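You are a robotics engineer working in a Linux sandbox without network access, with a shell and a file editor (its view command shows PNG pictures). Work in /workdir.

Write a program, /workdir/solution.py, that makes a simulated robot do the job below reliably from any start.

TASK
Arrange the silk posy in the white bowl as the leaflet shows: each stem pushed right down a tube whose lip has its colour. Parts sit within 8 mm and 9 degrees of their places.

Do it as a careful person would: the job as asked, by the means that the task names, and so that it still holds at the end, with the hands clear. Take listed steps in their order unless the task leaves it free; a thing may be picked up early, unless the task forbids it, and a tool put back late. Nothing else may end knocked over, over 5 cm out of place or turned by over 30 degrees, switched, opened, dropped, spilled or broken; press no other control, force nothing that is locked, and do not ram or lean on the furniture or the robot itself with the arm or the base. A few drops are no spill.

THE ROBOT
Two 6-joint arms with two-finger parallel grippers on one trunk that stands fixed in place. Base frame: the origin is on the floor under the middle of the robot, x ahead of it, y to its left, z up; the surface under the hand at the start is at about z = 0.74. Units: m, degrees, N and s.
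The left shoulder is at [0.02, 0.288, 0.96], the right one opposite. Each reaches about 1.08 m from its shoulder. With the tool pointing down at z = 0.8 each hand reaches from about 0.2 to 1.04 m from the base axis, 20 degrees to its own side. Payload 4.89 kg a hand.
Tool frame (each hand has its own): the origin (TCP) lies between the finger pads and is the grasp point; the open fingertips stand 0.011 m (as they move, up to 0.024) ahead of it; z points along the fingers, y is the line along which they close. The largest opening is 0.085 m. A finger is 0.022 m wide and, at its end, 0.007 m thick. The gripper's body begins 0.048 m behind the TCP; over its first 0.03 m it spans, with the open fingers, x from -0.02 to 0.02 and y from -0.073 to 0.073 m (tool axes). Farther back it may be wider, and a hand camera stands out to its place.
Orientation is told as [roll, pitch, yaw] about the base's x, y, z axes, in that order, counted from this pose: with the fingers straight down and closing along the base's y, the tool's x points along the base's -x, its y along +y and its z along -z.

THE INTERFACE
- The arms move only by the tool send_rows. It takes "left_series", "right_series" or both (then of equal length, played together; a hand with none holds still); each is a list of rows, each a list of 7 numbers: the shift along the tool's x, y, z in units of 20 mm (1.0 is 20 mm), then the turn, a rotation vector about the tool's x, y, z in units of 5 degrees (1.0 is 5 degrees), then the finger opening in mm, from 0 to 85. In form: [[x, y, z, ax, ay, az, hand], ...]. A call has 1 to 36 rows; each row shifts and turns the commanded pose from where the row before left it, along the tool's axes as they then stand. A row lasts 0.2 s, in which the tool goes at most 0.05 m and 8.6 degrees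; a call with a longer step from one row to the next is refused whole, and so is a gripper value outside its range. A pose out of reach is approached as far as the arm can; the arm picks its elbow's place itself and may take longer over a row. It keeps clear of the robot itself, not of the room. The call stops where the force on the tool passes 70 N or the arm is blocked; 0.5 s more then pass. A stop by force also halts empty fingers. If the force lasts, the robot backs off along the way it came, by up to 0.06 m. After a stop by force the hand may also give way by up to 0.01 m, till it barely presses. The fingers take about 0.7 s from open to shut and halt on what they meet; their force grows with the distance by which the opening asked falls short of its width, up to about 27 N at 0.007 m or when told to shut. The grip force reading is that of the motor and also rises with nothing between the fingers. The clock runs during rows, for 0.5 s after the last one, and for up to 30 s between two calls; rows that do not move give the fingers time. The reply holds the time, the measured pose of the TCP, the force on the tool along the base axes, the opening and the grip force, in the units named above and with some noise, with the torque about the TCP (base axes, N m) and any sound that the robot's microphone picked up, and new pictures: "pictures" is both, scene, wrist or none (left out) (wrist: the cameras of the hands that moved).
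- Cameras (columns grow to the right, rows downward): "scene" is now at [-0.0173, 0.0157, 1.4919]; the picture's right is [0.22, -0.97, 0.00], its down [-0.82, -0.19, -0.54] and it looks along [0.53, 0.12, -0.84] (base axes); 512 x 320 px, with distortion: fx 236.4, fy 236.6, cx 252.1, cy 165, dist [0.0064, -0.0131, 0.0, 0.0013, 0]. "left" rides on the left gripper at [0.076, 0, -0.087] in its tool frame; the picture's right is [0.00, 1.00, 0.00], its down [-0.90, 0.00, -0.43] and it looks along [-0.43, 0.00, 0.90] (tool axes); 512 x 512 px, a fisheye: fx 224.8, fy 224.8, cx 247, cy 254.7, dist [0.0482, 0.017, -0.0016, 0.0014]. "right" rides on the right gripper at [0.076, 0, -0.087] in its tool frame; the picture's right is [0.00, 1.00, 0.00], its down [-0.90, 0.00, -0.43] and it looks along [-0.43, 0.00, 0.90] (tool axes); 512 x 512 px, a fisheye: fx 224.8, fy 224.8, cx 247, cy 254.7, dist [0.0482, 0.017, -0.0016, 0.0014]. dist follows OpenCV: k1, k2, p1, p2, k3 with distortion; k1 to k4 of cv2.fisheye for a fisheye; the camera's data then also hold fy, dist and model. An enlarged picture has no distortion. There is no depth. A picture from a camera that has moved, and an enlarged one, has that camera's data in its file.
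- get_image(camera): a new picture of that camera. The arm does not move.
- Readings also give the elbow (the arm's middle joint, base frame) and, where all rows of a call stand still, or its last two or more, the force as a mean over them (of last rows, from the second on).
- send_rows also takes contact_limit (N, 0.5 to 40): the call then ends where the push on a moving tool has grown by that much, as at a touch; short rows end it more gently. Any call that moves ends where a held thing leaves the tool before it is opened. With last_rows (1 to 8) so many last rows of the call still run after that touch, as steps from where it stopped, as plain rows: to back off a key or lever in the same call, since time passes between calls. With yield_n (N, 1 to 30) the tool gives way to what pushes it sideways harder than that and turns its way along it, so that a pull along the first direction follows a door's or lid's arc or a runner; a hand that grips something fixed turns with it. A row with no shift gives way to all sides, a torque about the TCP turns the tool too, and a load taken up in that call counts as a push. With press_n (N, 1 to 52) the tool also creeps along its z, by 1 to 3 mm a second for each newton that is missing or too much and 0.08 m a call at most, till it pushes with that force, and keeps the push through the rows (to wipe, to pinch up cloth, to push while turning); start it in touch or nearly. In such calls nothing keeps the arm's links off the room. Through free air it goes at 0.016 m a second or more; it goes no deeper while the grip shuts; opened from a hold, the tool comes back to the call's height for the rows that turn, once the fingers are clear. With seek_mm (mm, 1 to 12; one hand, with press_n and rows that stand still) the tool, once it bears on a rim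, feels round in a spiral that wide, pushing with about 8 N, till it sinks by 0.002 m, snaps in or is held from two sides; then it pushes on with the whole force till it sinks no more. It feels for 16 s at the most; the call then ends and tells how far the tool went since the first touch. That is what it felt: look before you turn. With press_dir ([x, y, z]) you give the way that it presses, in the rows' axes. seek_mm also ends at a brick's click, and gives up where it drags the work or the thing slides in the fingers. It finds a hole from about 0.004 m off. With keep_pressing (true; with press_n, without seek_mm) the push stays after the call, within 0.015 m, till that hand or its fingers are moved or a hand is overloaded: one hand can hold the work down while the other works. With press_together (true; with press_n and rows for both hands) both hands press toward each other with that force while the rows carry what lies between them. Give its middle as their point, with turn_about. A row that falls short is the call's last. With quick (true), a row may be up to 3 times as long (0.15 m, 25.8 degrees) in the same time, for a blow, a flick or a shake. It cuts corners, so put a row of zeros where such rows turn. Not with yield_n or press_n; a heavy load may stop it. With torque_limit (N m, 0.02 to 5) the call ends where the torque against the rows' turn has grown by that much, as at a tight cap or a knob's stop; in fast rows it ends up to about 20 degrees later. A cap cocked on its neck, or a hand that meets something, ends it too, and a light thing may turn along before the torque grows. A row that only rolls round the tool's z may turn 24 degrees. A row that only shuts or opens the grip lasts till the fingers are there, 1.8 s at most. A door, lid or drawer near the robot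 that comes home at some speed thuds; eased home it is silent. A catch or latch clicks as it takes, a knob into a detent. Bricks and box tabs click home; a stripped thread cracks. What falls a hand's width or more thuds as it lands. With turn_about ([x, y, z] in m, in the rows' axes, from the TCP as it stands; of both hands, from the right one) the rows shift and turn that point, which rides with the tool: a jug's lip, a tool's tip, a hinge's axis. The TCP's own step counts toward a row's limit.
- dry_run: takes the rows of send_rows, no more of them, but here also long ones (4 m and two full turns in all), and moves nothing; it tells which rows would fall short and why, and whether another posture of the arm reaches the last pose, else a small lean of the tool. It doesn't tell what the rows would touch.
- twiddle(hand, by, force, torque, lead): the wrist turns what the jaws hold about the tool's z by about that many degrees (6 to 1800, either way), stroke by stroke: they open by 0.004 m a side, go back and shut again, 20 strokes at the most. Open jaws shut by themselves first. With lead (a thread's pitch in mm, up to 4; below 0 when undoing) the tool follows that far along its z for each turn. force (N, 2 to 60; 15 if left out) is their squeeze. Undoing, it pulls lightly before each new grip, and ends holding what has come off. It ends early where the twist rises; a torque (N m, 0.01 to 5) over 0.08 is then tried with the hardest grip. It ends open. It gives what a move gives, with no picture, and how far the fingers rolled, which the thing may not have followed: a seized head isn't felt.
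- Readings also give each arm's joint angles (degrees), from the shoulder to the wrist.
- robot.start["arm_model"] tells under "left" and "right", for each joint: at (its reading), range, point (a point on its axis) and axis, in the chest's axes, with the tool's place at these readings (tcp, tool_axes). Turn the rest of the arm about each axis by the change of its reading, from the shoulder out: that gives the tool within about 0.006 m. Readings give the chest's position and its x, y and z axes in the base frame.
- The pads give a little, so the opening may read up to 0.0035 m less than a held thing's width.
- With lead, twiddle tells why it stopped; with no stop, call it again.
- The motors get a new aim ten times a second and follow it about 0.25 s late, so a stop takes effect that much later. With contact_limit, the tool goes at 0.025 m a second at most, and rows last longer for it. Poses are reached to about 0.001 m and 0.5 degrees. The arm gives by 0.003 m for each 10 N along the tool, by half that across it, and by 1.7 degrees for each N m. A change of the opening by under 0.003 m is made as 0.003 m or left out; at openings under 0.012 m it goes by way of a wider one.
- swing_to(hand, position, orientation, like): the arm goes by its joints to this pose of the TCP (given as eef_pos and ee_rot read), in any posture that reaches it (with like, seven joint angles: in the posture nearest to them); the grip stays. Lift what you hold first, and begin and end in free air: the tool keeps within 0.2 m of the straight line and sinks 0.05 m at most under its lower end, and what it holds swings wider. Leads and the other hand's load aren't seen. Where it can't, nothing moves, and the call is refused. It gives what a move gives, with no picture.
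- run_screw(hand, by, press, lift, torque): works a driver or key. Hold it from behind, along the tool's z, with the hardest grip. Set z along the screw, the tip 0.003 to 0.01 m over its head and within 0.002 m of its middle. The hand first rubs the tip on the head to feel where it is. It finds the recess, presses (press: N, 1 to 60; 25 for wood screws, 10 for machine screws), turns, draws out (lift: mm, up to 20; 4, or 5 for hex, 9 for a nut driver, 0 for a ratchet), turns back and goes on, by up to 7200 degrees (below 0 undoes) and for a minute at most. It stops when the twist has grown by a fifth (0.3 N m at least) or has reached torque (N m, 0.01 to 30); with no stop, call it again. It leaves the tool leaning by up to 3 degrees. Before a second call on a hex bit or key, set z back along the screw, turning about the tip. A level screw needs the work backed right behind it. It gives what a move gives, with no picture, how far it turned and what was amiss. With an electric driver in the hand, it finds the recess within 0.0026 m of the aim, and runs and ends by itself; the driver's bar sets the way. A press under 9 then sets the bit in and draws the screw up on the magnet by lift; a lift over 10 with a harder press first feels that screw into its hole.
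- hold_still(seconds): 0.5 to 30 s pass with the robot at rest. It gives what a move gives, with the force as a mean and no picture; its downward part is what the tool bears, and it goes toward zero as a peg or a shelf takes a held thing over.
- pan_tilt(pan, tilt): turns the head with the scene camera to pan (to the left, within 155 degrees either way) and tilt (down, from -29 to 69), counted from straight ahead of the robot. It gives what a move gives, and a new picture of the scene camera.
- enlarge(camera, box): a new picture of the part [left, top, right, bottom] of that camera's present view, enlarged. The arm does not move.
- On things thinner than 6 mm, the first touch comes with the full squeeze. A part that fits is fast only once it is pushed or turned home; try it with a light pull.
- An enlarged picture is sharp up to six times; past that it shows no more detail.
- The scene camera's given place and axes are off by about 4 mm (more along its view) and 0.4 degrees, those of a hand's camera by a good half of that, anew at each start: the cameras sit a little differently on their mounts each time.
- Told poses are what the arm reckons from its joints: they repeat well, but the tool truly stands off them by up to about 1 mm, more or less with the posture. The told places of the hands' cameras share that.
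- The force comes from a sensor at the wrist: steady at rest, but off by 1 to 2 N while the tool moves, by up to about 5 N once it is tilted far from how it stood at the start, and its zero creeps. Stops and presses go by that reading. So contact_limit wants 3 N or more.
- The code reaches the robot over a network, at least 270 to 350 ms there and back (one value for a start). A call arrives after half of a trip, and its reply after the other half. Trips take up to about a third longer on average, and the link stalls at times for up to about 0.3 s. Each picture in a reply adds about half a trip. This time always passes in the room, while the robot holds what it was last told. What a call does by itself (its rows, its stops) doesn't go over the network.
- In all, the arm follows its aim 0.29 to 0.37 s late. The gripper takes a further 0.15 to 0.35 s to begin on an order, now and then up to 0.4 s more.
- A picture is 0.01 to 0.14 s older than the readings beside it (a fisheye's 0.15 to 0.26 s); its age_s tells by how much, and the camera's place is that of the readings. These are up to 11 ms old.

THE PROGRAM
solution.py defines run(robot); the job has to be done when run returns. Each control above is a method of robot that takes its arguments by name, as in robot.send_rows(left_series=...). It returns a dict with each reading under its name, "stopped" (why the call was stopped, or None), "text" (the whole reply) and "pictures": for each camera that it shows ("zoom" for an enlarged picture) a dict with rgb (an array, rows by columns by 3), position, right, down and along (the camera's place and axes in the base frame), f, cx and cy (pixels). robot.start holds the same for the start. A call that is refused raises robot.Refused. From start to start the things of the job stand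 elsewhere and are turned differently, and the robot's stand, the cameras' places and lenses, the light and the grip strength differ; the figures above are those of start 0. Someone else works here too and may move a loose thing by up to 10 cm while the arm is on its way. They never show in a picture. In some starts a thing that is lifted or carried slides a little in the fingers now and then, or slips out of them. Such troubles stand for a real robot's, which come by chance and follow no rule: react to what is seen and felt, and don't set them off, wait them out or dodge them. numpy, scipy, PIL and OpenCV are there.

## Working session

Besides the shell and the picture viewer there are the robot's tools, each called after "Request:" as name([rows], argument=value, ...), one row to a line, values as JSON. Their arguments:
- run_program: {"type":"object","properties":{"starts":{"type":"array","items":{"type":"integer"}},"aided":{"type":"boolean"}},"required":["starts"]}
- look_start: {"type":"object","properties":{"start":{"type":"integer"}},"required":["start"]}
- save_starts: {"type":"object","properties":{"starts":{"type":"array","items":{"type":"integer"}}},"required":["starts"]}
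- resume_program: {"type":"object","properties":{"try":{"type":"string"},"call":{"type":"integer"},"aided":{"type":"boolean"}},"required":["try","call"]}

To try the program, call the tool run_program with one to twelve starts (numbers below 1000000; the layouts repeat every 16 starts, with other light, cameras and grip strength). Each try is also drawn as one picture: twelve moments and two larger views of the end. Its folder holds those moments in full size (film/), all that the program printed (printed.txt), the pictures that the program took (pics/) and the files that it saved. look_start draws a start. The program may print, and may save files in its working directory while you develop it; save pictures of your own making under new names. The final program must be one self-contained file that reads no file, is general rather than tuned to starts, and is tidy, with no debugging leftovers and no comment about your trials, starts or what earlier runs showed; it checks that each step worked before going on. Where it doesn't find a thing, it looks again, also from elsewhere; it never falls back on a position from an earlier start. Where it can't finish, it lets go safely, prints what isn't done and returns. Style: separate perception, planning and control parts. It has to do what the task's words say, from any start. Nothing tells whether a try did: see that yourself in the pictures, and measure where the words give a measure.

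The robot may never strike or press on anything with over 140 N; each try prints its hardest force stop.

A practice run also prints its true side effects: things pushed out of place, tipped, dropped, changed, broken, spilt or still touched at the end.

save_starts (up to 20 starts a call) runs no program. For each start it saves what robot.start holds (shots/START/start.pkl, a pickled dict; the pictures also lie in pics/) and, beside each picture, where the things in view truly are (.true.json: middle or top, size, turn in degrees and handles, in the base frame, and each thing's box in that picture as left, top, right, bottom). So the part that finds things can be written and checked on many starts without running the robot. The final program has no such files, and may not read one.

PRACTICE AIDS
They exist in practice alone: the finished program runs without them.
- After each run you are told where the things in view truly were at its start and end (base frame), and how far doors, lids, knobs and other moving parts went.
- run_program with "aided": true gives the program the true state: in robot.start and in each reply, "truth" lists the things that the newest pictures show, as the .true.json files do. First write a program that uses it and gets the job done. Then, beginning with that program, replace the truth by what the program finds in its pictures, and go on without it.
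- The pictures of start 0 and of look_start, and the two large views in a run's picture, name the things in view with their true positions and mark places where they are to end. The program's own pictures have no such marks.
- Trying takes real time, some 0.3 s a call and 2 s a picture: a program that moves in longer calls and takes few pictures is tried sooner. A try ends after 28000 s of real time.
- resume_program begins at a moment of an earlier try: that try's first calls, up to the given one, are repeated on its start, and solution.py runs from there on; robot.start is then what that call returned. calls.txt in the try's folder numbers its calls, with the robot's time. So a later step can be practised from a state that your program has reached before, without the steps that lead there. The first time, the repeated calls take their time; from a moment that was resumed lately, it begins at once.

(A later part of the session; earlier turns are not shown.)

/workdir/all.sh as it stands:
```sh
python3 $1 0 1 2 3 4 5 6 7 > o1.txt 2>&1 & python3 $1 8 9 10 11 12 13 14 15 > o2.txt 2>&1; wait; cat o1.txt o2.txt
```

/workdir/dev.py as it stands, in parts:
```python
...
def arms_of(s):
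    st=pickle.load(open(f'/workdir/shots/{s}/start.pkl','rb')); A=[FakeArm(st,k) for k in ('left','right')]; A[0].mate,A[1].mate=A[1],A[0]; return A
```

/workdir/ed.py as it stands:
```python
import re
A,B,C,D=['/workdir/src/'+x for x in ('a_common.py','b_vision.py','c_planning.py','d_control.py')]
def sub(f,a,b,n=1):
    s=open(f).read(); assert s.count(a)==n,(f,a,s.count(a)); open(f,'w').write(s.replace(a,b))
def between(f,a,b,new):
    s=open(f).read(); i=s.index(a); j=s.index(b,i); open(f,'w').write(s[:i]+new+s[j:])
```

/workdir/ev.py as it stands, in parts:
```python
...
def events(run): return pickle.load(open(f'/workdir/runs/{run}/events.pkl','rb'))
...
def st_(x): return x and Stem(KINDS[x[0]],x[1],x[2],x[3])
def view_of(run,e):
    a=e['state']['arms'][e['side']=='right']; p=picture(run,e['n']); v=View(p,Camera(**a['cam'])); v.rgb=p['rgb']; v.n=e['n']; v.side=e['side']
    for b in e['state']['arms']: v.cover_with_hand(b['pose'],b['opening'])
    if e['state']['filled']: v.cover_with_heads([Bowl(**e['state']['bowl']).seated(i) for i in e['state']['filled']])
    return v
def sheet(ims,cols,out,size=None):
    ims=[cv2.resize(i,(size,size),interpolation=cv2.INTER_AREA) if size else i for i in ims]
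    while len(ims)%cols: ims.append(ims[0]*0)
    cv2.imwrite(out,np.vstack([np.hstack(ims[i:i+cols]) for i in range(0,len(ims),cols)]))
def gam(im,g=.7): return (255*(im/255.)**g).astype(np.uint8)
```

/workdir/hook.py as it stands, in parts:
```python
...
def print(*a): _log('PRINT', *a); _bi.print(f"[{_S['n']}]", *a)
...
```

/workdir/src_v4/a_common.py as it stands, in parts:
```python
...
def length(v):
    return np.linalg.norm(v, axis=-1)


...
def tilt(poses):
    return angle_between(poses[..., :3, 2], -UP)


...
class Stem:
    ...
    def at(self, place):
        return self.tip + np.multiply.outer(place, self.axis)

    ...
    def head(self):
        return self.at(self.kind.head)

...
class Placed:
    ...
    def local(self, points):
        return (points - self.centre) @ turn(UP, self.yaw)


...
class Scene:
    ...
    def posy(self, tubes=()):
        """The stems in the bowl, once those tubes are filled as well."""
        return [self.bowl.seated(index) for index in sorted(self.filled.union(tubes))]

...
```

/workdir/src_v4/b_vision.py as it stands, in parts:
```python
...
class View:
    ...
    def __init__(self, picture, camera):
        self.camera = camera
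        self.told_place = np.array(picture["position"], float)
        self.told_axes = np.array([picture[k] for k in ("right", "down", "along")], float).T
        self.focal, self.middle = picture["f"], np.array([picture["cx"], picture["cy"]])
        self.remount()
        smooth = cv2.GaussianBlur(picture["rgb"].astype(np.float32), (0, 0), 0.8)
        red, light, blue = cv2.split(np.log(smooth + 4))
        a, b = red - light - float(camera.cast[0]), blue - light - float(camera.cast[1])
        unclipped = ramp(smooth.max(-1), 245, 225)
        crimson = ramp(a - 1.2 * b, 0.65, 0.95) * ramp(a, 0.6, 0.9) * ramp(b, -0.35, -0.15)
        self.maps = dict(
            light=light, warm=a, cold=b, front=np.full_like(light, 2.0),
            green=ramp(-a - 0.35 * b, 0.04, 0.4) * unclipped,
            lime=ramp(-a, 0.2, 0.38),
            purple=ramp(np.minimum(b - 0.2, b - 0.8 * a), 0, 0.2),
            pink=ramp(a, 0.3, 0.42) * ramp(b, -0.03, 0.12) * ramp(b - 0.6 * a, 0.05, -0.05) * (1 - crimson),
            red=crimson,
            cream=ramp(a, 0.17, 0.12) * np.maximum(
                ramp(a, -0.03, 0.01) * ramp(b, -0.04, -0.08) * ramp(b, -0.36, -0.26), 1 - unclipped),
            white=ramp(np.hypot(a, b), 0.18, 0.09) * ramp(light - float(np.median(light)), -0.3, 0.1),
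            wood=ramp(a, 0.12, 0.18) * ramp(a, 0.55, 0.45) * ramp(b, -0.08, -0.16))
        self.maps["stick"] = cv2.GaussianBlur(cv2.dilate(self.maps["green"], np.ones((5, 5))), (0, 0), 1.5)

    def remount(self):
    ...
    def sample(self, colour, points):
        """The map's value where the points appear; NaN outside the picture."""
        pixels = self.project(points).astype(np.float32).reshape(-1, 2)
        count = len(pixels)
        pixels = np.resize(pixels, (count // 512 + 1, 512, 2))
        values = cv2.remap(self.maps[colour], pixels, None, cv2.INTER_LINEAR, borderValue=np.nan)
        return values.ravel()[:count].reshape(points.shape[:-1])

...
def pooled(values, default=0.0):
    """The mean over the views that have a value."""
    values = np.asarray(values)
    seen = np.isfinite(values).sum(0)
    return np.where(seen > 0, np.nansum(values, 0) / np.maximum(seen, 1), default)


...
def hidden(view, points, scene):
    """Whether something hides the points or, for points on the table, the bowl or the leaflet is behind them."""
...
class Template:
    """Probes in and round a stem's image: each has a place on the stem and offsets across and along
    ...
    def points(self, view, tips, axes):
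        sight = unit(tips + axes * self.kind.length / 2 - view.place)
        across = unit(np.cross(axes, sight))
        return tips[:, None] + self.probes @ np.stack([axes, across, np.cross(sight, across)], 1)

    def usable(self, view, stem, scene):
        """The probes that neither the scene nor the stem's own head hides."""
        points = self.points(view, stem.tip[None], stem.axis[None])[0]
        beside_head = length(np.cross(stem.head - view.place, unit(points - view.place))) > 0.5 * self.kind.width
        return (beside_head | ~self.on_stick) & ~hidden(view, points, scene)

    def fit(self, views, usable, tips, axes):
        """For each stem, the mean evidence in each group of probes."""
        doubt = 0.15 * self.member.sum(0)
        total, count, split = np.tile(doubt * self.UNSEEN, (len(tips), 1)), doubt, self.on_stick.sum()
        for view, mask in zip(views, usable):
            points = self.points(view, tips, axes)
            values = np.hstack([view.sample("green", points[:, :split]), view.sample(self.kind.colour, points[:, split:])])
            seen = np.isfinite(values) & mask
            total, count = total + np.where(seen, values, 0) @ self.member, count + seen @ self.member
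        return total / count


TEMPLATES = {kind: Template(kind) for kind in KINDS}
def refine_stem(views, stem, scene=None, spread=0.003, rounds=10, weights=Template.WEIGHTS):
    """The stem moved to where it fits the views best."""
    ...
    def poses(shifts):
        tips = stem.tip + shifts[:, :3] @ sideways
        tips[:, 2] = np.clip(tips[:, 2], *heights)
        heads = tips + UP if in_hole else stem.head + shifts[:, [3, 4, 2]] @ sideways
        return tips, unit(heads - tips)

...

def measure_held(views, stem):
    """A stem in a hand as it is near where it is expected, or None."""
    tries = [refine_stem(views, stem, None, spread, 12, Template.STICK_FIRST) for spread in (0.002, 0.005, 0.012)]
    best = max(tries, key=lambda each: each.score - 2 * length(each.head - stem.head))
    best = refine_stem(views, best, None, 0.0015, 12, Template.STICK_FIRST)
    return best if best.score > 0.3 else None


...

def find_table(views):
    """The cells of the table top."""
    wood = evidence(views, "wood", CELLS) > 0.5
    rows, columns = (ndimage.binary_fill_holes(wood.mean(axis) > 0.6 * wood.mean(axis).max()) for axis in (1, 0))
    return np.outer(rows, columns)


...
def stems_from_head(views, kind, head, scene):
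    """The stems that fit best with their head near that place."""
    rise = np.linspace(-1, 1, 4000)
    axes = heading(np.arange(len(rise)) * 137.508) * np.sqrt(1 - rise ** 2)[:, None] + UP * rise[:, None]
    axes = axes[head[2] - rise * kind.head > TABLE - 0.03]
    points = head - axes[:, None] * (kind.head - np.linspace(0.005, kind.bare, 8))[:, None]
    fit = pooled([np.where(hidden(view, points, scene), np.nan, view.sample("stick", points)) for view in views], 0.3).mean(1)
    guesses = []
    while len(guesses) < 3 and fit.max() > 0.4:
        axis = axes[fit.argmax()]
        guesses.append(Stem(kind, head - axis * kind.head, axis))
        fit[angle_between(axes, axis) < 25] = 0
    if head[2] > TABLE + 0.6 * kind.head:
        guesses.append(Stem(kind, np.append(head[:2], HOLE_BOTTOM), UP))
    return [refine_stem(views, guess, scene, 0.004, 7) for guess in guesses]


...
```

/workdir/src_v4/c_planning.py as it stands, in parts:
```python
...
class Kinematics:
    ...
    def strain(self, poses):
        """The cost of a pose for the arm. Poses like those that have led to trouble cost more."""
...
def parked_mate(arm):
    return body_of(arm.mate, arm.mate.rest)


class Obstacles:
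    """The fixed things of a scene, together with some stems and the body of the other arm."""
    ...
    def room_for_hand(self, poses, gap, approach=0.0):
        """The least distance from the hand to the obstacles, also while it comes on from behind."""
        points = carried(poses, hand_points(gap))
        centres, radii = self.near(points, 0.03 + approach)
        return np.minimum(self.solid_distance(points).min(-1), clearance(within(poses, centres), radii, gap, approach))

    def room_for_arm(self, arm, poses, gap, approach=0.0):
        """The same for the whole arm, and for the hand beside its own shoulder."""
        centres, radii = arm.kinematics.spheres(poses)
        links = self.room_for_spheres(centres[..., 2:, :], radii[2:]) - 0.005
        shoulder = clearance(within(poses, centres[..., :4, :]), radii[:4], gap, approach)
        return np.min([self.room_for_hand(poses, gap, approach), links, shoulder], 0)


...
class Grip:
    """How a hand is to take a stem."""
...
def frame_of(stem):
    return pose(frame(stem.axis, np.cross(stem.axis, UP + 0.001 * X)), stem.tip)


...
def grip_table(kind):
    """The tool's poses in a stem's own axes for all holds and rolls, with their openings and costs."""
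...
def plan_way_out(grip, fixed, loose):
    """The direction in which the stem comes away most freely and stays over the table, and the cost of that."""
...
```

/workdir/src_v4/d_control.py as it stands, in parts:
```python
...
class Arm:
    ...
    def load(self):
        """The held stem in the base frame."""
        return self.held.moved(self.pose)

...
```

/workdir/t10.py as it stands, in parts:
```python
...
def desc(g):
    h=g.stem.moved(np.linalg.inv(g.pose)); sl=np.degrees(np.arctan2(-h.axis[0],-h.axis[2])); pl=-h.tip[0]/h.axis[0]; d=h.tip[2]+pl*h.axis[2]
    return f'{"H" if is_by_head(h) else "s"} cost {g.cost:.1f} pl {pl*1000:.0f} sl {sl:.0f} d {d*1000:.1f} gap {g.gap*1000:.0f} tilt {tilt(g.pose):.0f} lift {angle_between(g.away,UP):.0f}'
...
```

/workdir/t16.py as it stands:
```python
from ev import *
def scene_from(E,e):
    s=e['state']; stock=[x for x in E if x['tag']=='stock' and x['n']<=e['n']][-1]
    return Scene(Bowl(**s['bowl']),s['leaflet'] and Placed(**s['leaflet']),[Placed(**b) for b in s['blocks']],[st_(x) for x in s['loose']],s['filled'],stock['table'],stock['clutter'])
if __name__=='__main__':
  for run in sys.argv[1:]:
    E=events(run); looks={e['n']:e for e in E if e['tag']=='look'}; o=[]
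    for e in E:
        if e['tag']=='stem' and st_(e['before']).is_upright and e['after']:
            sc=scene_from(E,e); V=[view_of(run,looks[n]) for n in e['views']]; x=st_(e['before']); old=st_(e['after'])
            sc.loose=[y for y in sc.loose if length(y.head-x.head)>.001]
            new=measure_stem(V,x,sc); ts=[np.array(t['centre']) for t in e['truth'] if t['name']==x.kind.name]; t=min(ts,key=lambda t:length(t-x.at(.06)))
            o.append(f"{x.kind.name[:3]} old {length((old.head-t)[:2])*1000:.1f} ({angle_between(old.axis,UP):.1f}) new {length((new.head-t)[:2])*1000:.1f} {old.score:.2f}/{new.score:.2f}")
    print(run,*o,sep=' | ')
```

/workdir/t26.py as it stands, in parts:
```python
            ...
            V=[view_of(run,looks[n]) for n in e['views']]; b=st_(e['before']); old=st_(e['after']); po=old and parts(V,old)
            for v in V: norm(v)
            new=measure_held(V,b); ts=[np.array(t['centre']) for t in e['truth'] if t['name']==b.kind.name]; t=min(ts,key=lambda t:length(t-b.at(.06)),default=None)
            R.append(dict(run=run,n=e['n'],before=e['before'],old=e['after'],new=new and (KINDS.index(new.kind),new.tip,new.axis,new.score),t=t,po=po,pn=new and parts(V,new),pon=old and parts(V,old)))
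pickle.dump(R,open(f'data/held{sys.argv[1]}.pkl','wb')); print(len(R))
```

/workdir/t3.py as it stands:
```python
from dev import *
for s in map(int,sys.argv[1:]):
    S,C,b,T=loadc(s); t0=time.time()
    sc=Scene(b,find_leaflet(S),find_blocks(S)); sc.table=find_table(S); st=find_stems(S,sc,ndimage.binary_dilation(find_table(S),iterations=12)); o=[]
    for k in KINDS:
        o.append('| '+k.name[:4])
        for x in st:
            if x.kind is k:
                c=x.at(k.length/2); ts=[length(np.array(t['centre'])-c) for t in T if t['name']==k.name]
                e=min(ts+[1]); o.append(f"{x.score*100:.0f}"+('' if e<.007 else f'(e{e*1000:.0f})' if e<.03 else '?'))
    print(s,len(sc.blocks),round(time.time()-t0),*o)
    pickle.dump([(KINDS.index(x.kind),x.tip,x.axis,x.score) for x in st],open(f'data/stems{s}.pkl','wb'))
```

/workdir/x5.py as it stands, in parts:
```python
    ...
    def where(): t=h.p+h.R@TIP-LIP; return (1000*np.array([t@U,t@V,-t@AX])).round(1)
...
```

```bash
cd /workdir; export OMP_NUM_THREADS=1; cat > e5.py <<'E'
from ed import *
sub(B,'''        self.maps["stick"] = cv2.GaussianBlur(cv2.dilate(self.maps["green"], np.ones((5, 5))), (0, 0), 1.5)
''','''        green = self.maps["green"]
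        greenest_nearby = cv2.dilate(cv2.blur(green, (3, 3)), np.ones((17, 17)))
        self.maps["stick"] = np.minimum(green / np.maximum(greenest_nearby, 0.4), 1)
        self.maps["near a stick"] = cv2.GaussianBlur(cv2.dilate(green, np.ones((5, 5))), (0, 0), 1.5)
''')
sub(B,'''view.sample("green", points[:, :split])''','''view.sample("stick", points[:, :split])''')
sub(B,'''    fit = pooled([np.where(hidden(view, points, scene), np.nan, view.sample("stick", points)) for view in views], 0.3).mean(1)
''','''    fits = [np.where(hidden(view, points, scene), np.nan, view.sample("near a stick", points)) for view in views]
    fit = pooled(fits, 0.3).mean(1)
''')
between(B,'def measure_held','def find_table','''def probe(views, stem):
    """The mean evidence in each group of the stem's probes."""
    template = TEMPLATES[stem.kind]
    return template.fit(views, [template.usable(view, stem, None) for view in views], stem.tip[None], stem.axis[None])[0]


def measure_held(views, stem):
    """A stem in a hand as it is near where it is expected, or None. Each view has to show its stick and its tip."""
    for spread in (0.002, 0.005, 0.012, 0.012, 0.02, 0.02):
        seen = refine_stem(views, stem, None, spread, 12, Template.STICK_FIRST)
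        seen = refine_stem(views, seen, None, 0.0015, 12, Template.STICK_FIRST)
        stick, beside, end, beyond = np.transpose([probe([view], seen)[:Template.HEAD] for view in views])
        if np.all(stick - beside > 0.3) and np.all(end - beyond > 0.25):
            return seen
    return None


def is_seated(views, stem):
    """Whether the views show the head of such a stem in that place."""
    return probe(views, stem)[Template.HEAD] > 0.5


''')
E
python3 e5.py; sed -i 's/            for v in V: norm(v)/            pass/' t26.py; (python3 t26.py 0 & python3 t26.py 1; wait); python3 t27.py; python3 - <<'E'
import pickle,numpy as np
R=pickle.load(open('data/held0.pkl','rb'))+pickle.load(open('data/held1.pkl','rb'))
P=np.array([r['pn'][:2] for r in R if r['new']])
print(np.sort((P[:,:,0]-P[:,:,1]).min(1))[:10].round(2),np.sort((P[:,:,2]-P[:,:,3]).min(1))[:10].round(2))
E
bash all.sh t3.py | cut -c1-220
```

```text
310
329
leaf sprig 112 112 tip change [0.  0.5 1.5 2.1]
    old along [-2.2 -1.1  0.1  1.5  2.4] across [3.1 4.8 5.4]
    new along [-2.2 -1.1  0.1  1.6  2.5] across [3.1 4.8 5.4]
    end contrast [0.58 0.59 0.69 0.86] stick [0.46 0.53 0.62 0.71] score [0.62 0.65 0.69 0.75]
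lavender stem 101 101 tip change [0.  0.1 1.1 3.2]
    old along [-2.5 -1.8 -0.6  1.   1.3] across [0.9 1.7 2.2]
    new along [-2.5 -1.9 -0.6  1.1  1.5] across [0.9 1.8 2.2]
    end contrast [0.58 0.6  0.64 0.88] stick [0.72 0.73 0.78 0.85] score [0.75 0.75 0.77 0.82]
cream rose 177 177 tip change [0.  0.2 1.7 2.6]
    old along [-2.3 -1.5 -0.1  1.4  2.9] across [1.1 2.3 3.3]
    new along [-2.2 -1.5 -0.1  1.4  2.9] across [1.1 2.4 3.3]
    end contrast [0.53 0.59 0.67 0.88] stick [0.54 0.61 0.68 0.79] score [0.63 0.65 0.7  0.78]
pink rose 195 148 tip change [0.  0.3 1.6 6.8]
    old along [-3.8 -1.4 -0.1  1.4  2.8] across [1.  1.9 4.1]
    new along [-3.6 -1.2  0.   1.5  3.5] across [1.  1.9 3.2]
    end contrast [0.59 0.61 0.63 0.87] stick [0.6  0.62 0.63 0.77] score [0.69 0.7  0.72 0.8 ]
red rose 46 0 tip change [ 0.1  0.2 15.8 27.4]
    end contrast [0.6  0.62 0.66 0.84] stick [0.52 0.53 0.61 0.68] score [0.67 0.68 0.7  0.76]
016_start17 799 3 old 0.7824463682193104 new None
016_start17 838 3 old 0.7970139630056512 new None
016_start25 119 0 1.5 end [0.64 0.89 0.78] old end [0.92 0.61 0.78] stick [0.6  0.62 0.67] 0.71 0.69
016_start25 555 3 1.6 end [0.62 0.92 0.78] old end [0.81 0.62 0.72] stick [0.79 0.61 0.77] 0.82 0.82
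016_start25 644 4 old 0.6690921663400846 new None
018_start20 143 0 1.5 end [0.67 0.93 0.81] old end [0.93 0.62 0.79] stick [0.67 0.61 0.71] 0.74 0.75
018_start20 705 4 old 0.7004324384905728 new None
018_start30 1115 2 old 0.7348413687181579 new None
022_start34 674 3 6.8 end [0.6  0.86 0.86] old end [0.6  0.87 0.87] stick [0.39 0.61 0.6 ] 0.73 0.74
022_start42 121 0 2.1 end [0.5  0.9  0.71] old end [0.95 0.46 0.71] stick [0.74 0.54 0.68] 0.71 0.72
022_start42 375 2 old 0.7302078260064317 new None
022_start42 460 2 1.6 end [0.89 0.67 0.8 ] old end [0.59 0.95 0.78] stick [0.63 0.69 0.73] 0.76 0.77
022_start42 640 3 old 0.7519695149456767 new None
022_start42 844 3 1.7 end [0.84 0.63 0.75] old end [0.43 0.91 0.67] stick [0.65 0.61 0.69] 0.75 0.77
022_start42 991 4 27.4 end [0.75 0.95 0.87] old end [0.13 0.95 0.53] stick [0.58 0.68 0.68] 0.71 0.74
016_start26 456 2 2.6 end [0.65 0.87 0.77] old end [0.95 0.66 0.82] stick [0.66 0.62 0.71] 0.77 0.76
016_start29 330 2 2.0 end [0.63 0.89 0.77] old end [0.94 0.61 0.79] stick [0.76 0.63 0.77] 0.79 0.76
022_start30 428 2 old 0.7403018701144158 new None
022_start43 312 1 3.2 end [0.83 0.6  0.72] old end [0.33 0.93 0.64] stick [0.68 0.85 0.82] 0.79 0.75
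022_start43 895 4 1.6 end [0.6  0.83 0.72] old end [0.88 0.81 0.86] stick [0.59 0.58 0.63] 0.64 0.69
[0.32 0.33 0.33 0.33 0.38 0.39 0.42 0.43 0.43 0.44] [0.25 0.25 0.25 0.28 0.28 0.3  0.3  0.3  0.32 0.32]
0 2 8 | leaf 79 73 72 65 | lave 58 55 55 53 | crea 76 76 75 74 | pink 81? 78 77 70 | red  76?
1 2 7 | leaf 79(e10) 77 76 74 43? | lave 56 54 54 45 | crea 77 73 73 73 | pink 78 72? 71 67 | red  73?
2 2 8 | leaf 79 77 75 73 | lave 57 56 54 47 | crea 78 76 75 75 | pink 76 76 74 64? | red  74?
3 2 11 | leaf 74 73 71 69 | lave 58 57 54 46 | crea 81 77 74 68 | pink 78 77? 76 74 36? | red  78?
4 2 10 | leaf 78 74 73 72 | lave 57 54 52 51 | crea 76 75 73 71 | pink 76 76 75 72? | red  78?
5 2 10 | leaf 78 77 74 73 | lave 56 55 54 51 | crea 80 74 71 71 40? | pink 76 75 75? 74 | red  74?
6 2 9 | leaf 79 72 70 53 45? 43? | lave 58 53 52 50 | crea 76 73 72 65 | pink 78 75? 66 66 | red  70? 32?
7 2 8 | leaf 78 77 74 70 | lave 58 58 57 55 | crea 78 76 75 75 | pink 77 76 74? 73 | red  74?
8 2 9 | leaf 76 72 72 71 | lave 58 54 53 49 | crea 78 76 75 64 | pink 76 76 73? 70 | red  74?
9 2 9 | leaf 78 76 73 73 | lave 57 56 54 50 | crea 78 77 75 74 | pink 81 77 76 75? | red  75?
10 2 9 | leaf 77 75 70 68 | lave 54 50 48 47 | crea 80 78 76 75 | pink 78 77 73 69? | red  75?
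11 2 10 | leaf 73 68 66 61 | lave 54 54 51 47 | crea 76 71 69 54 | pink 76 76 74 72? | red  74?
12 2 10 | leaf 74 73 70 65 34? | lave 55 51 51 51 | crea 78 77 75 74 | pink 78 75 75 74? 45? | red  74?
13 2 10 | leaf 77 74 71 65 40? 36? | lave 57 57 55 46 | crea 78 73 67 55 | pink 75 74 73? 70 | red  70? 36?
14 2 11 | leaf 74 68 65 64 35? | lave 55 54 53 44 | crea 74 74 73 71 | pink 75 73 72 72? 36? | red  76?
15 2 8 | leaf 74 72 69 67 37? 33? | lave 58 53 52 49 | crea 76 74 73 73 | pink 75 75 74? 70 | red  74?
```

```bash
cd /workdir; export OMP_NUM_THREADS=1; cat > e5.py <<'E'
from ed import *
between(B,'def probe','def find_table','''def shows_tip(view, stem):
    """Whether a stick ends about where the stem's tip appears."""
    inside, beyond = view.sample("stick", stem.at(np.outer([1, -1], [0.007, 0.01, 0.013, 0.016])))
    return pooled(inside) - pooled(beyond) > 0.3


def measure_held(views, stem):
    """A stem in a hand as it is near where it is expected, or None."""
    tries = [refine_stem(views, stem, None, spread, 12, Template.STICK_FIRST) for spread in (0.002, 0.005, 0.012, 0.012, 0.02)]
    tries = [refine_stem(views, each, None, 0.0015, 12, Template.STICK_FIRST) for each in tries]
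    tries = [each for each in tries if each.score > 0.4 and all(shows_tip(view, each) for view in views)]
    return max(tries, key=lambda each: each.score - 2 * length(each.head - stem.head), default=None)


def is_seated(views, stem):
    """Whether the views show the head of such a stem in that place."""
    template = TEMPLATES[stem.kind]
    usable = [template.usable(view, stem, None) for view in views]
    return template.fit(views, usable, stem.tip[None], stem.axis[None])[0, Template.HEAD] > 0.5


''')
E
python3 e5.py; sed -i "s/pon=old and parts(V,old)/pon=old and parts(V,old),c=[float(np.subtract(*[pooled(x) for x in v.sample('stick',(new or old).at(np.outer([1,-1],[.007,.01,.013,.016])))])) for v in V]/" t26.py; (python3 t26.py 0 & python3 t26.py 1; wait); python3 t27.py; python3 - <<'E'
import pickle,numpy as np
R=pickle.load(open('data/held0.pkl','rb'))+pickle.load(open('data/held1.pkl','rb'))
print(*[(r['run'],r['n'],np.round(r['c'],2).tolist()) for r in sorted(R,key=lambda r:min(r['c']))[:10]],sep='\n')
E
```

```text
310
329
leaf sprig 112 112 tip change [0.1 0.7 2.1 3. ]
    old along [-2.2 -1.1  0.1  1.5  2.4] across [3.1 4.8 5.4]
    new along [-2.5 -1.2  0.1  1.5  2.4] across [3.2 5.  5.4]
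    end contrast [0.57 0.58 0.67 0.88] stick [0.46 0.55 0.63 0.72] score [0.62 0.65 0.69 0.76]
lavender stem 101 101 tip change [0.  0.1 1.3 3.1]
    old along [-2.5 -1.8 -0.6  1.   1.3] across [0.9 1.7 2.2]
    new along [-2.5 -1.9 -0.6  1.   1.4] across [0.9 1.8 2.3]
    end contrast [0.58 0.6  0.64 0.87] stick [0.72 0.73 0.79 0.85] score [0.75 0.75 0.77 0.82]
cream rose 177 177 tip change [0.  0.2 1.6 2.9]
    old along [-2.3 -1.5 -0.1  1.4  2.9] across [1.1 2.2 3.3]
    new along [-2.4 -1.5 -0.2  1.4  2.9] across [1.1 2.3 3.3]
    end contrast [0.49 0.52 0.65 0.88] stick [0.54 0.62 0.68 0.79] score [0.64 0.65 0.71 0.79]
pink rose 198 149 tip change [0.  0.6 2.2 6.2]
    old along [-3.8 -1.4 -0.1  1.4  2.8] across [1.  1.9 4.1]
    new along [-3.6 -1.1  0.   1.5  2.9] across [1.  2.  4.1]
    end contrast [0.55 0.55 0.62 0.87] stick [0.59 0.61 0.64 0.77] score [0.69 0.7  0.72 0.8 ]
red rose 48 0 tip change [ 0.1  0.5 15.2 27.4]
    end contrast [0.49 0.53 0.62 0.83] stick [0.52 0.53 0.58 0.68] score [0.67 0.68 0.69 0.76]
016_start25 399 2 old 0.7631474335247388 new None
016_start25 517 3 1.8 end [0.58 0.92 0.76] old end [0.9  0.66 0.79] stick [0.57 0.65 0.67] 0.74 0.75
016_start25 596 3 2.2 end [0.6  0.88 0.88] old end [0.6  0.89 0.89] stick [0.28 0.67 0.62] 0.77 0.78
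018_start16 305 0 3.0 end [0.37 0.93 0.65] old end [0.87 0.62 0.76] stick [0.75 0.72 0.81] 0.77 0.81
018_start16 784 3 1.6 end [0.6  0.95 0.95] old end [0.6  0.95 0.95] stick [0.5  0.7  0.69] 0.81 0.82
018_start20 143 0 1.5 end [0.68 0.93 0.82] old end [0.93 0.62 0.79] stick [0.67 0.61 0.71] 0.74 0.75
018_start20 450 2 2.9 end [0.94 0.37 0.66] old end [0.62 0.92 0.78] stick [0.67 0.74 0.78] 0.75 0.8
018_start20 616 3 1.6 end [0.85 0.59 0.73] old end [0.53 0.89 0.72] stick [0.66 0.63 0.71] 0.77 0.79
018_start22 424 2 2.0 end [0.62 0.65 0.64] old end [0.95 0.34 0.65] stick [0.75 0.65 0.77] 0.79 0.8
018_start22 506 2 old 0.7707808292777629 new None
022_start34 474 2 old 0.6943408826228321 new None
022_start34 674 3 6.2 end [0.6  0.86 0.86] old end [0.6  0.87 0.87] stick [0.39 0.6  0.59] 0.73 0.74
022_start42 121 0 2.1 end [0.5  0.9  0.71] old end [0.95 0.46 0.71] stick [0.74 0.54 0.68] 0.71 0.72
022_start42 844 3 1.7 end [0.84 0.63 0.75] old end [0.43 0.91 0.67] stick [0.66 0.61 0.69] 0.75 0.77
022_start42 991 4 27.4 end [0.76 0.95 0.87] old end [0.13 0.95 0.53] stick [0.58 0.66 0.66] 0.71 0.79
018_start31 831 3 2.2 end [0.6  0.89 0.89] old end [0.6  0.89 0.89] stick [0.47 0.61 0.64] 0.79 0.8
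022_start30 593 3 1.9 end [0.7  0.91 0.82] old end [0.94 0.57 0.77] stick [0.76 0.61 0.76] 0.81 0.82
022_start43 312 1 3.1 end [0.82 0.6  0.72] old end [0.33 0.93 0.64] stick [0.69 0.85 0.82] 0.79 0.75
022_start43 895 4 1.5 end [0.6  0.83 0.72] old end [0.88 0.81 0.86] stick [0.59 0.58 0.63] 0.64 0.7
('018_start22', 506, [0.75, 0.0])
('022_start34', 474, [0.01, 0.98])
('016_start25', 399, [0.92, 0.23])
('016_start18', 425, [0.32, 1.0])
('022_start39', 639, [0.38, 1.0])
('018_start31', 95, [1.0, 0.5])
('022_start34', 443, [1.0, 0.51])
('018_start22', 169, [1.0, 0.53])
('022_start42', 375, [0.54, 0.97])
('018_start20', 377, [0.6, 1.0])
```

```bash
cd /workdir; grep -c DRAG runs/*/dev.txt | grep -v ":0"; for r in $(grep -l DRAG runs/*/dev.txt | grep -v start42); do echo $r; grep -A9 DRAG $r | grep -E "DRAG|feel|stem |stop" | cut -c1-170 | head -14; done; grep -E "DRAG" runs/022_start42/dev.txt | cut -c1-140 | sed -n '1,3p;11,16p'; grep -h GRIP runs/01[68]*/dev.txt runs/022*/dev.txt | sed 's/.*cost \([0-9.]*\).*/\1/' | sort -n | tail -25 | tr '\n' ' '
```

```text
runs/018_start28/dev.txt:16
runs/022_start28/dev.txt:3
runs/022_start42/dev.txt:18
runs/018_start28/dev.txt
[ 210  464.5] DRAG left leaf sprig [0.381 0.359 0.755] [ 0.77 -0.64  0.  ] cost 9.7 tilt 21
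[ 213  478.2]   feel left True left 6.5  [-0.6, 1.0, 0.4] 0.0032
[ 223  499.8]   stem leaf sprig [0.407 0.337 0.755] score 0.74 dtip [-27.2, 22.0, 0.0] dhead [-27.2, 21.7, 0.1] z [2.3, 15.1] truth-me [0.5, 1.0, 3.5] along -0.2
[ 223  499.8]   stem pink rose [0.409 0.261 0.759] score 0.79 dtip [-0.1, -0.7, 0.0] dhead [0.0, -0.7, -0.5] z [2.3, 18.7] truth-me [-0.2, 1.3, -0.4] along -1.2
[ 223  499.8] DRAG left leaf sprig [0.38  0.359 0.755] [ 0.77 -0.64  0.  ] cost 9.4 tilt 13
[ 226  511.4]   feel left True left 6.6  [-0.7, 0.7, 0.5] 0.0046
[ 236  533.1]   stem leaf sprig [0.407 0.336 0.755] score 0.75 dtip [-26.6, 22.7, 0.0] dhead [-26.5, 22.7, 0.6] z [2.3, 15.6] truth-me [0.3, 0.7, 3.1] along 0.1
[ 236  533.1]   stem pink rose [0.409 0.26  0.759] score 0.79 dtip [0.3, 0.1, 0.3] dhead [0.2, 0.0, 0.1] z [2.6, 18.8] truth-me [-0.4, 1.2, -0.5] along -1.3
[ 236  533.1] DRAG left leaf sprig [0.381 0.359 0.756] [ 0.77 -0.64  0.  ] cost 9.5 tilt 13
[ 239  545.3]   feel left True left 6.0  [-0.3, 0.6, 0.1] 0.0038
[ 249  567.1]   stem leaf sprig [0.407 0.336 0.756] score 0.72 dtip [-26.8, 22.5, 0.0] dhead [-27.1, 23.1, -2.0] z [2.3, 13.6] truth-me [0.5, 0.3, 4.4] along 0.0
[ 249  567.1]   stem pink rose [0.409 0.26  0.759] score 0.79 dtip [-0.1, 0.1, -0.3] dhead [-0.4, -0.2, -1.4] z [2.3, 17.4] truth-me [-0.1, 1.3, 0.3] along -1.1
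[ 249  567.1] DRAG left leaf sprig [0.38  0.36  0.754] [ 0.77 -0.64  0.  ] cost 9.7 tilt 21
[ 252  580.8]   feel left True left 7.0  [-0.3, 0.3, 0.4] 0.0028
runs/022_start28/dev.txt
[ 180  427.2] DRAG left leaf sprig [0.381 0.359 0.755] [-0.17 -0.98  0.  ] cost 8.4 tilt 30
[ 183  438.6]   feel left False left 1.0  [0.7, 0.2, -0.1] 0.0752
[ 185  443.4]    stop: stopped in row 6 (left hand): the held thing left the tool; the commanded pose is now the measured one
[ 185  443.4]   feel left True left 14.0  [0.1, 1.3, -0.6] 0.0451
[ 197  465.7]   stem leaf sprig [0.378 0.342 0.755] score 0.70 dtip [2.9, 21.7, 0.0] dhead [4.8, 13.0, 0.2] z [2.3, 15.5] truth-me [-0.3, 0.5, 3.2] along 0.6
[ 197  465.7]   stem lavender stem [0.391 0.394 0.843] score 0.57 dtip [1.6, 3.4, 0.0] dhead [1.6, 3.4, 0.0] z [8.0, 103.0] truth-me [-1.1, 1.5, -0.5] along -0.5
[ 197  465.7] DRAG left leaf sprig [0.383 0.355 0.755] [-0.17 -0.98  0.  ] cost 8.7 tilt 30
[ 200  477.1]   feel left False left 1.6  [0.7, 1.4, -0.4] 0.0752
[ 202  481.2]    stop: stopped in row 7 (left hand): the held thing left the tool; the commanded pose is now the measured one
[ 202  481.2]   feel left True left 11.4  [0.5, 1.2, -0.5] 0.0448
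[ 210  494.9]   stem leaf sprig [0.38  0.338 0.755] score 0.79 dtip [0.3, 21.3, 0.0] dhead [4.5, 9.1, 0.7] z [2.3, 16.2] truth-me [-0.3, 0.3, 2.8] along 0.5
[ 210  494.9]   stem lavender stem [0.393 0.398 0.843] score 0.60 dtip [0.7, 3.6, 0.0] dhead [0.7, 3.6, 0.0] z [8.0, 103.0] truth-me [-0.7, -0.1, -0.5] along -0.5
[ 210  494.9] DRAG left leaf sprig [0.384 0.347 0.756] [-0.17 -0.98  0.  ] cost 8.5 tilt 20
[ 213  507.4]   feel left False left 0.9  [0.0, 0.2, -0.2] 0.0752
[ 659 1565.4] DRAG left pink rose [0.403 0.486 0.759] [-0.17  0.98  0.  ] cost 12.8 tilt 2
[ 673 1597.1] DRAG left pink rose [0.403 0.48  0.759] [-0.17  0.98  0.  ] cost 12.9 tilt 2
[ 686 1626.9] DRAG left pink rose [0.402 0.478 0.758] [-0.17  0.98  0.  ] cost 12.9 tilt 2
[ 792 1887.6] DRAG left pink rose [0.4   0.45  0.759] [-0.17  0.98  0.  ] cost 12.7 tilt 2
[ 805 1918.3] DRAG left pink rose [0.401 0.451 0.759] [-0.17  0.98  0.  ] cost 12.8 tilt 2
[ 818 1950.2] DRAG left pink rose [0.4   0.446 0.759] [-0.17  0.98  0.  ] cost 12.8 tilt 2
[ 876 2123.7] DRAG left red rose [0.473 0.3   0.762] [-0.94 -0.34  0.  ] cost 9.5 tilt 2
[ 894 2187.5] DRAG left red rose [0.482 0.301 0.762] [-0.94 -0.34  0.  ] cost 9.6 tilt 2
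[ 913 2248.0] DRAG left red rose [0.488 0.302 0.762] [-0.94 -0.34  0.  ] cost 9.8 tilt 2
4.5 4.5 4.6 4.7 4.7 4.8 5.1 5.1 5.2 5.4 5.4 5.4 5.5 5.6 5.8 5.8 5.9 6.2 6.4 6.5 6.7 6.9 7.3 7.8 11.1 
```

```bash
cd /workdir; export OMP_NUM_THREADS=1; sed -n '/^\[ 210/,/^\[ 262/p' runs/022_start28/dev.txt | cut -c1-150 | grep -v "  stem lav" | head -24; cat > t.py <<'E'
from t16 import *
import t10
ims=[]
for run,n in (('022_start28',180),('022_start42',659),('022_start42',876)):
    E=events(run); e=[e for e in E if e['tag']=='stem' and e['n']<=n][-1]; looks={e['n']:e for e in E if e['tag']=='look'}
    for k in e['views'][:3]: ims.append(gam(view_of(run,looks[k]).rgb[...,::-1]))
sheet(ims,3,'v/a.png',400)
E
python3 t.py; cat t10.py
```

```text
[ 210  494.9]   stem leaf sprig [0.38  0.338 0.755] score 0.79 dtip [0.3, 21.3, 0.0] dhead [4.5, 9.1, 0.7] z [2.3, 16.2] truth-me [-0.3, 0.3, 2.8] alo
[ 210  494.9] DRAG left leaf sprig [0.384 0.347 0.756] [-0.17 -0.98  0.  ] cost 8.5 tilt 20
[ 213  507.4]   feel left False left 0.9  [0.0, 0.2, -0.2] 0.0752
[ 215  511.8]    stop: stopped in row 7 (left hand): the held thing left the tool; the commanded pose is now the measured one
[ 215  511.8]   feel left True left 12.9  [1.1, 1.5, 3.7] 0.0455
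[ 223  526.0]   stem cream rose [0.429 0.216 0.759] score 0.89 dtip [-0.4, -0.4, 0.0] dhead [-0.5, -0.6, -1.6] z [2.3, 16.9] truth-me [-0.1, 1.2, 0.5]
[ 226  534.9]   weigh -0.2
[ 226  534.9] GRIP left cream rose [0.428 0.215 0.757] pl 60.9 sl 82.0 side 0.0 at [-0.9, 0.0, 18.4] score 0.70 gap 0.02 cost 0.6 tilt 0
[ 227  538.5]   feel left False left 0.7  [0.1, 0.1, 0.0] 0.0199
[ 228  540.7]   got True 0.0046
[ 229  543.5]   feel left False left 0.9 tip off 0.8 [0.2, 0.1, -0.5] 0.0046
[ 230  545.0]   weigh 1.3
[ 231  547.4] PUT DOWN left
[ 233  558.8]   feel left False left 0.9 tip off 1.0 [-0.4, -0.1, 0.2] 0.0046
[ 245  584.4]   weigh 0.8
[ 245  584.4] GRIP left lavender stem [0.394 0.401 0.843] pl 93.4 sl 38.0 side 0.0 at [1.0, 0.0, 11.2] score 0.48 gap 0.035 cost 1.4 tilt 38
[ 246  588.0]   feel left False left 0.5  [-0.6, 0.6, -0.4] 0.0347
[ 247  590.2]   got True 0.015
[ 248  592.9]   feel left False left 0.4 tip off 0.4 [-0.7, 0.7, -1.1] 0.015
[ 249  594.3]   weigh 1.4
[ 250  596.7] PUT DOWN left
[ 253  612.1]   feel left False left 1.4 tip off 1.1 [0.7, 0.6, -0.3] 0.015
[ 262  634.2]   stem leaf sprig [0.381 0.33  0.756] score 0.84 dtip [0.8, 13.3, 1.1] dhead [3.9, 6.9, 2.5] z [3.4, 18.7] truth-me [2.0, 1.3, 0.8] alon
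from dev import *
import dev
def desc(g):
    h=g.stem.moved(np.linalg.inv(g.pose)); sl=np.degrees(np.arctan2(-h.axis[0],-h.axis[2])); pl=-h.tip[0]/h.axis[0]; d=h.tip[2]+pl*h.axis[2]
    return f'{"H" if is_by_head(h) else "s"} cost {g.cost:.1f} pl {pl*1000:.0f} sl {sl:.0f} d {d*1000:.1f} gap {g.gap*1000:.0f} tilt {tilt(g.pose):.0f} lift {angle_between(g.away,UP):.0f}'
def sim(s,verbose=False):
    sc,d=scene_of(s); A=arms_of(s); t0=time.time(); worst=0; tl=[]; ex=[]; ed=[]
    def other(a): return A[1-A.index(a)]
    def go(a,goal,tag):
        o=other(a); w=plan_way(a,goal,Obstacles(sc,sc.posy()+sc.loose+([o.held.moved(o.pose)] if o.held else []),body_of(o,o.pose)))
        if w is None: pickle.dump((a.side,a.pose,a.gap,a.held and (KINDS.index(a.held.kind),a.held.tip,a.held.axis),goal,sc.filled,[(KINDS.index(x.kind),x.tip,x.axis) for x in sc.loose]),open(f'/tmp/way{s}.pkl','wb'))
        if w is None: print(s,'  NO WAY',tag,a.side,a.pose[:3,3].round(2),goal[:3,3].round(2))
        elif verbose and len(w)>1: print('    way',tag,len(w))
        if a.held and tag in ('meet','down') and w:
            H=np.vstack([carried(a.kinematics.between(p,q,.04),a.held.head[None])[:,0] for p,q in zip([a.pose]+w,w)]); ex.append((length((H-sc.bowl.centre)[:,:2])<.11).mean()); ins=CELL*ndimage.distance_transform_edt(sc.table)[cell_of(H)]; ed.append((ins<.03).mean())
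        a.pose=goal
    for n in range(26):
        if not sc.next_kind(): break
        t1=time.time(); g=plan_job(A,sc); worst=max(worst,time.time()-t1)
        if g is None: print(s,'  STUCK',sc.next_kind().name,[x.head.round(3) for x in sc.loose if x.kind is sc.next_kind()]); break
        if g.drags: print(s,'DRAG',g.stem.kind.name,g.stem.head.round(3),g.arm.side,round(g.cost,1),g.away.round(2),tilt(g.pose).round()); g.stem.tip=g.stem.tip+DRAG*g.away; continue
        a=g.arm; b=other(a); st=g.stem; aside=st.kind is not sc.next_kind() or not is_of_use(st.moved(np.linalg.inv(g.pose)))
        if verbose or g.cost>6: print(s,'aside' if aside else 'take',st.kind.name,st.head.round(3),a.side,desc(g))
        go(b,b.rest,'park'); a.gap=g.gap; go(a,backed(g.pose,APPROACH),'pick')
        a.held=st.moved(np.linalg.inv(g.pose)); sc.loose.remove(st); a.pose=shifted(g.pose,g.away*LIFT); a.gap=st.kind.width if is_by_head(a.held) else .004
        if not aside:
            m=plan_meeting(a,sc)
            if m is None: print(s,'  NO MEETING',desc(g)); aside=True
            else:
                go(a,m[0],'meet'); b.gap=WIDE; go(b,m[1],'view')
                if verbose: print('    meet',a.held.moved(a.pose).head.round(2),tilt(m).round())
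                if not is_ready(a.held):
                    t=plan_take(a,sc)
                    if t is None: print(s,'  NO TAKE',desc(g)); aside=True
                    else:
                        b.gap=t.gap; go(b,backed(t.pose,APPROACH),'take'); b.pose=t.pose; b.held=t.stem.moved(np.linalg.inv(t.pose)); b.gap=st.kind.width; a.held=None; a.pose=backed(a.pose,.09); a.gap=WIDE; a,b=b,a
                go(b,b.rest,'park2')
        if not aside:
            p=plan_insertion(a,a.held,sc)
            if p is None: print(s,'  NO INSERT',a.side,sc.free_tubes(st.kind),desc(g)); aside=True
            else:
                se=sc.bowl.seated(p[0]); P=tool_poses(a.held,se,np.array([p[1]]))[0]; go(a,shifted(P,se.axis*(TUBE_DEPTH+HOVER)+UP*.04),'insert'); tl.append(int(tilt(P)))
                if verbose: print('    insert',a.side,p,tilt(P).round(),Obstacles(sc,sc.posy()+sc.loose).room_for_hand(P,st.kind.width+RELEASE,APPROACH).round(4),a.kinematics.slack(P).round())
                a.pose=backed(P,APPROACH); a.held=None; sc.filled.add(p[0])
        if aside:
            t1=time.time(); P=plan_put_down(a,sc); worst=max(worst,time.time()-t1)
            if P is None: print(s,'  NO PUT DOWN'); break
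            go(a,shifted(P,UP*APPROACH),'down'); x=a.held.moved(P); verbose and print(s,'   put at',x.head.round(3),x.tip.round(3),tilt(P).round()); x.tip[2]=TABLE+STICK_RADIUS; sc.loose.append(x); a.held=None; a.pose=backed(P,APPROACH)
    print(s,'filled',len(sc.filled),'time',round(time.time()-t0),'worst',round(worst,1),'over bowl %.2f edge %.2f'%(np.mean(ex),np.mean(ed)),'tilts',*tl)
if __name__=='__main__':
    for s in map(int,sys.argv[1:]): sim(s,len(sys.argv)==2)
```

View /workdir/v/a.png

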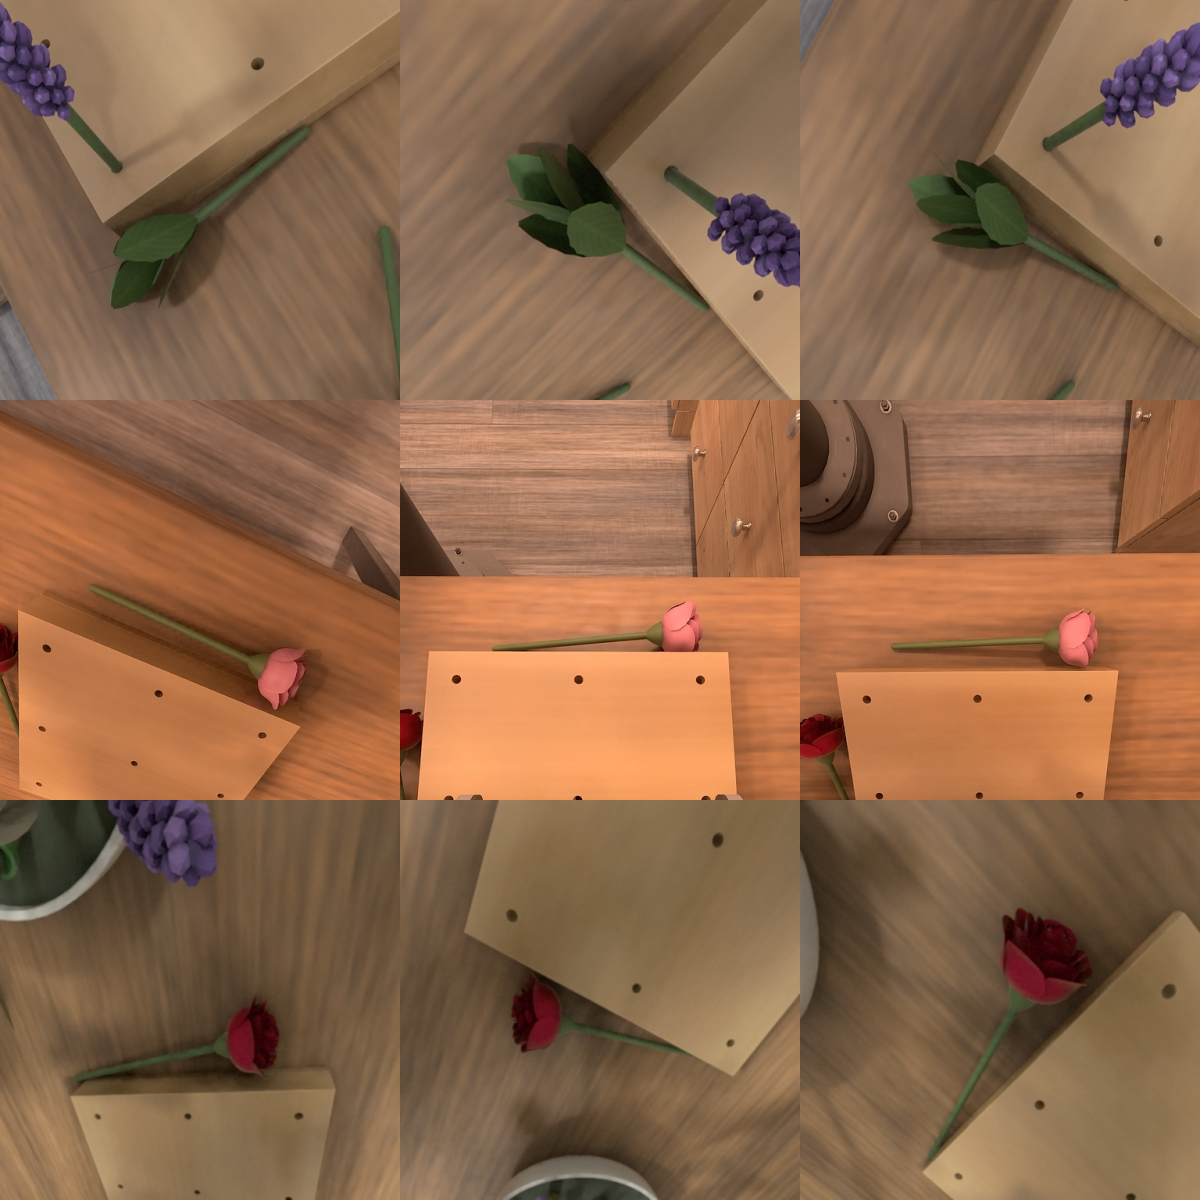

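```bash
cd /workdir; export OMP_NUM_THREADS=1; cat > t28.py <<'E'
from t16 import *
import t10
def case(run,n,kind):
    E=events(run); e=[e for e in E if e['tag']=='stem' and e['n']<=n and e['after'] and e['after'][0]==kind][-1]; sc=scene_from(E,e); x=st_(e['after'])
    sc.loose=[y for y in sc.loose if length(y.head-st_(e['before']).head)>.001]; return sc,x,arms_of(int(run.split('start')[1])%16)
CASES=(('022_start28',180,0),('022_start42',659,3),('022_start42',876,4))
if __name__=='__main__':
  for c in CASES:
    sc,x,A=case(*c); b=min(sc.blocks,key=lambda b:length(b.centre-x.head)); print(c,x.head.round(3),'dist to block',((np.abs(b.local(x.at(np.array([0,x.kind.bare-.013,x.kind.head])))[:,:2]).max(1)-BLOCK_HALF)*1000).round(1))
    arm=A[0]; poses,gaps,costs=grip_table(x.kind); poses=frame_of(x)@poses
    lowest=(poses[:,2,3]+0.0245*poses[:,2,2]-0.011*np.abs(poses[:,2,0])-(gaps/2+0.007)*np.abs(poses[:,2,1]))
    keep=(tilt(poses)<55)&(lowest>TABLE+.0005)&(np.abs(poses[:,:3,1]@x.axis)<.5); poses,gaps,costs=poses[keep],gaps[keep],costs[keep]; st=arm.kinematics.strain(poses)+(tilt(poses)/45)**2
    fixed=Obstacles(sc,sc.posy()+[o for o in sc.loose if o.is_upright],parked_mate(arm)); R=[]
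    for i in np.where(np.isfinite(st))[0]:
        R.append((fixed.room_for_hand(poses[i],gaps[i],APPROACH),fixed.room_for_arm(arm,poses[i],gaps[i],APPROACH),i))
    for h,a,i in sorted(R,key=lambda r:-min(r[0],.0035)+.0002*(costs[r[2]]+st[r[2]]))[:6]:
        g=Grip(arm,x,poses[i],gaps[i],costs[i]); g.away,lv=plan_way_out(g,fixed,Obstacles(sc,sc.loose,solid=False)); print('   ',t10.desc(g),f'strain {st[i]:.1f} hand {h*1000:.1f} arm {a*1000:.1f} leave {lv:.1f}')
E
python3 t28.py
```

```text
('022_start28', 180, 0) [0.381 0.359 0.755] dist to block [ 3.  11.1 18.4]
    s cost 9.1 pl 50 sl -82 d 22.0 gap 10 tilt 30 lift 0 strain 0.9 hand -3.4 arm -3.4 leave 0.0
    s cost 8.9 pl 50 sl 82 d 22.0 gap 10 tilt 30 lift 0 strain 1.3 hand -3.4 arm -3.4 leave 0.0
    s cost 5.7 pl 50 sl -82 d 20.5 gap 10 tilt 20 lift 0 strain 0.4 hand -5.9 arm -5.9 leave 0.0
    s cost 9.1 pl 50 sl -82 d 22.0 gap 10 tilt 20 lift 0 strain 0.4 hand -5.4 arm -5.4 leave 0.0
    s cost 9.1 pl 50 sl -94 d 22.0 gap 10 tilt 23 lift 0 strain 0.5 hand -6.2 arm -6.2 leave 0.0
    s cost 8.9 pl 50 sl 94 d 22.0 gap 10 tilt 23 lift 0 strain 1.3 hand -6.2 arm -6.2 leave 0.0
('022_start42', 659, 3) [0.403 0.486 0.759] dist to block [12.7 15.9 17.4]
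    s cost 3.0 pl 90 sl 82 d 20.5 gap 10 tilt 10 lift 0 strain 0.9 hand -1.1 arm -1.1 leave 0.2
    s cost 3.4 pl 90 sl -82 d 20.5 gap 10 tilt 10 lift 0 strain 0.9 hand -1.1 arm -1.1 leave 0.2
    s cost 2.6 pl 90 sl 82 d 18.5 gap 10 tilt 10 lift 0 strain 0.9 hand -1.4 arm -1.4 leave 0.2
    s cost 2.6 pl 80 sl 82 d 20.5 gap 10 tilt 10 lift 0 strain 1.0 hand -1.4 arm -1.4 leave 0.2
    s cost 3.0 pl 90 sl -82 d 18.5 gap 10 tilt 10 lift 0 strain 0.9 hand -1.4 arm -1.4 leave 0.2
    s cost 3.0 pl 80 sl -82 d 20.5 gap 10 tilt 10 lift 0 strain 1.0 hand -1.4 arm -1.4 leave 0.2
('022_start42', 876, 4) [0.473 0.3   0.762] dist to block [14.5 20.4 28. ]
    s cost 3.0 pl 105 sl -82 d 18.5 gap 10 tilt 10 lift 0 strain 0.1 hand -0.6 arm -0.6 leave 0.0
    s cost 5.5 pl 105 sl -70 d 18.5 gap 10 tilt 16 lift 0 strain 0.2 hand -0.3 arm -0.3 leave 0.0
    s cost 3.4 pl 105 sl -82 d 20.5 gap 10 tilt 10 lift 0 strain 0.1 hand -0.8 arm -0.8 leave 0.0
    s cost 5.0 pl 95 sl -70 d 18.5 gap 10 tilt 13 lift 0 strain 0.2 hand -0.5 arm -0.5 leave 0.0
    s cost 5.4 pl 95 sl -70 d 20.5 gap 10 tilt 13 lift 0 strain 0.2 hand -0.4 arm -0.4 leave 0.0
    s cost 4.7 pl 95 sl -70 d 16.0 gap 10 tilt 13 lift 0 strain 0.2 hand -0.6 arm -0.6 leave 0.0
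```

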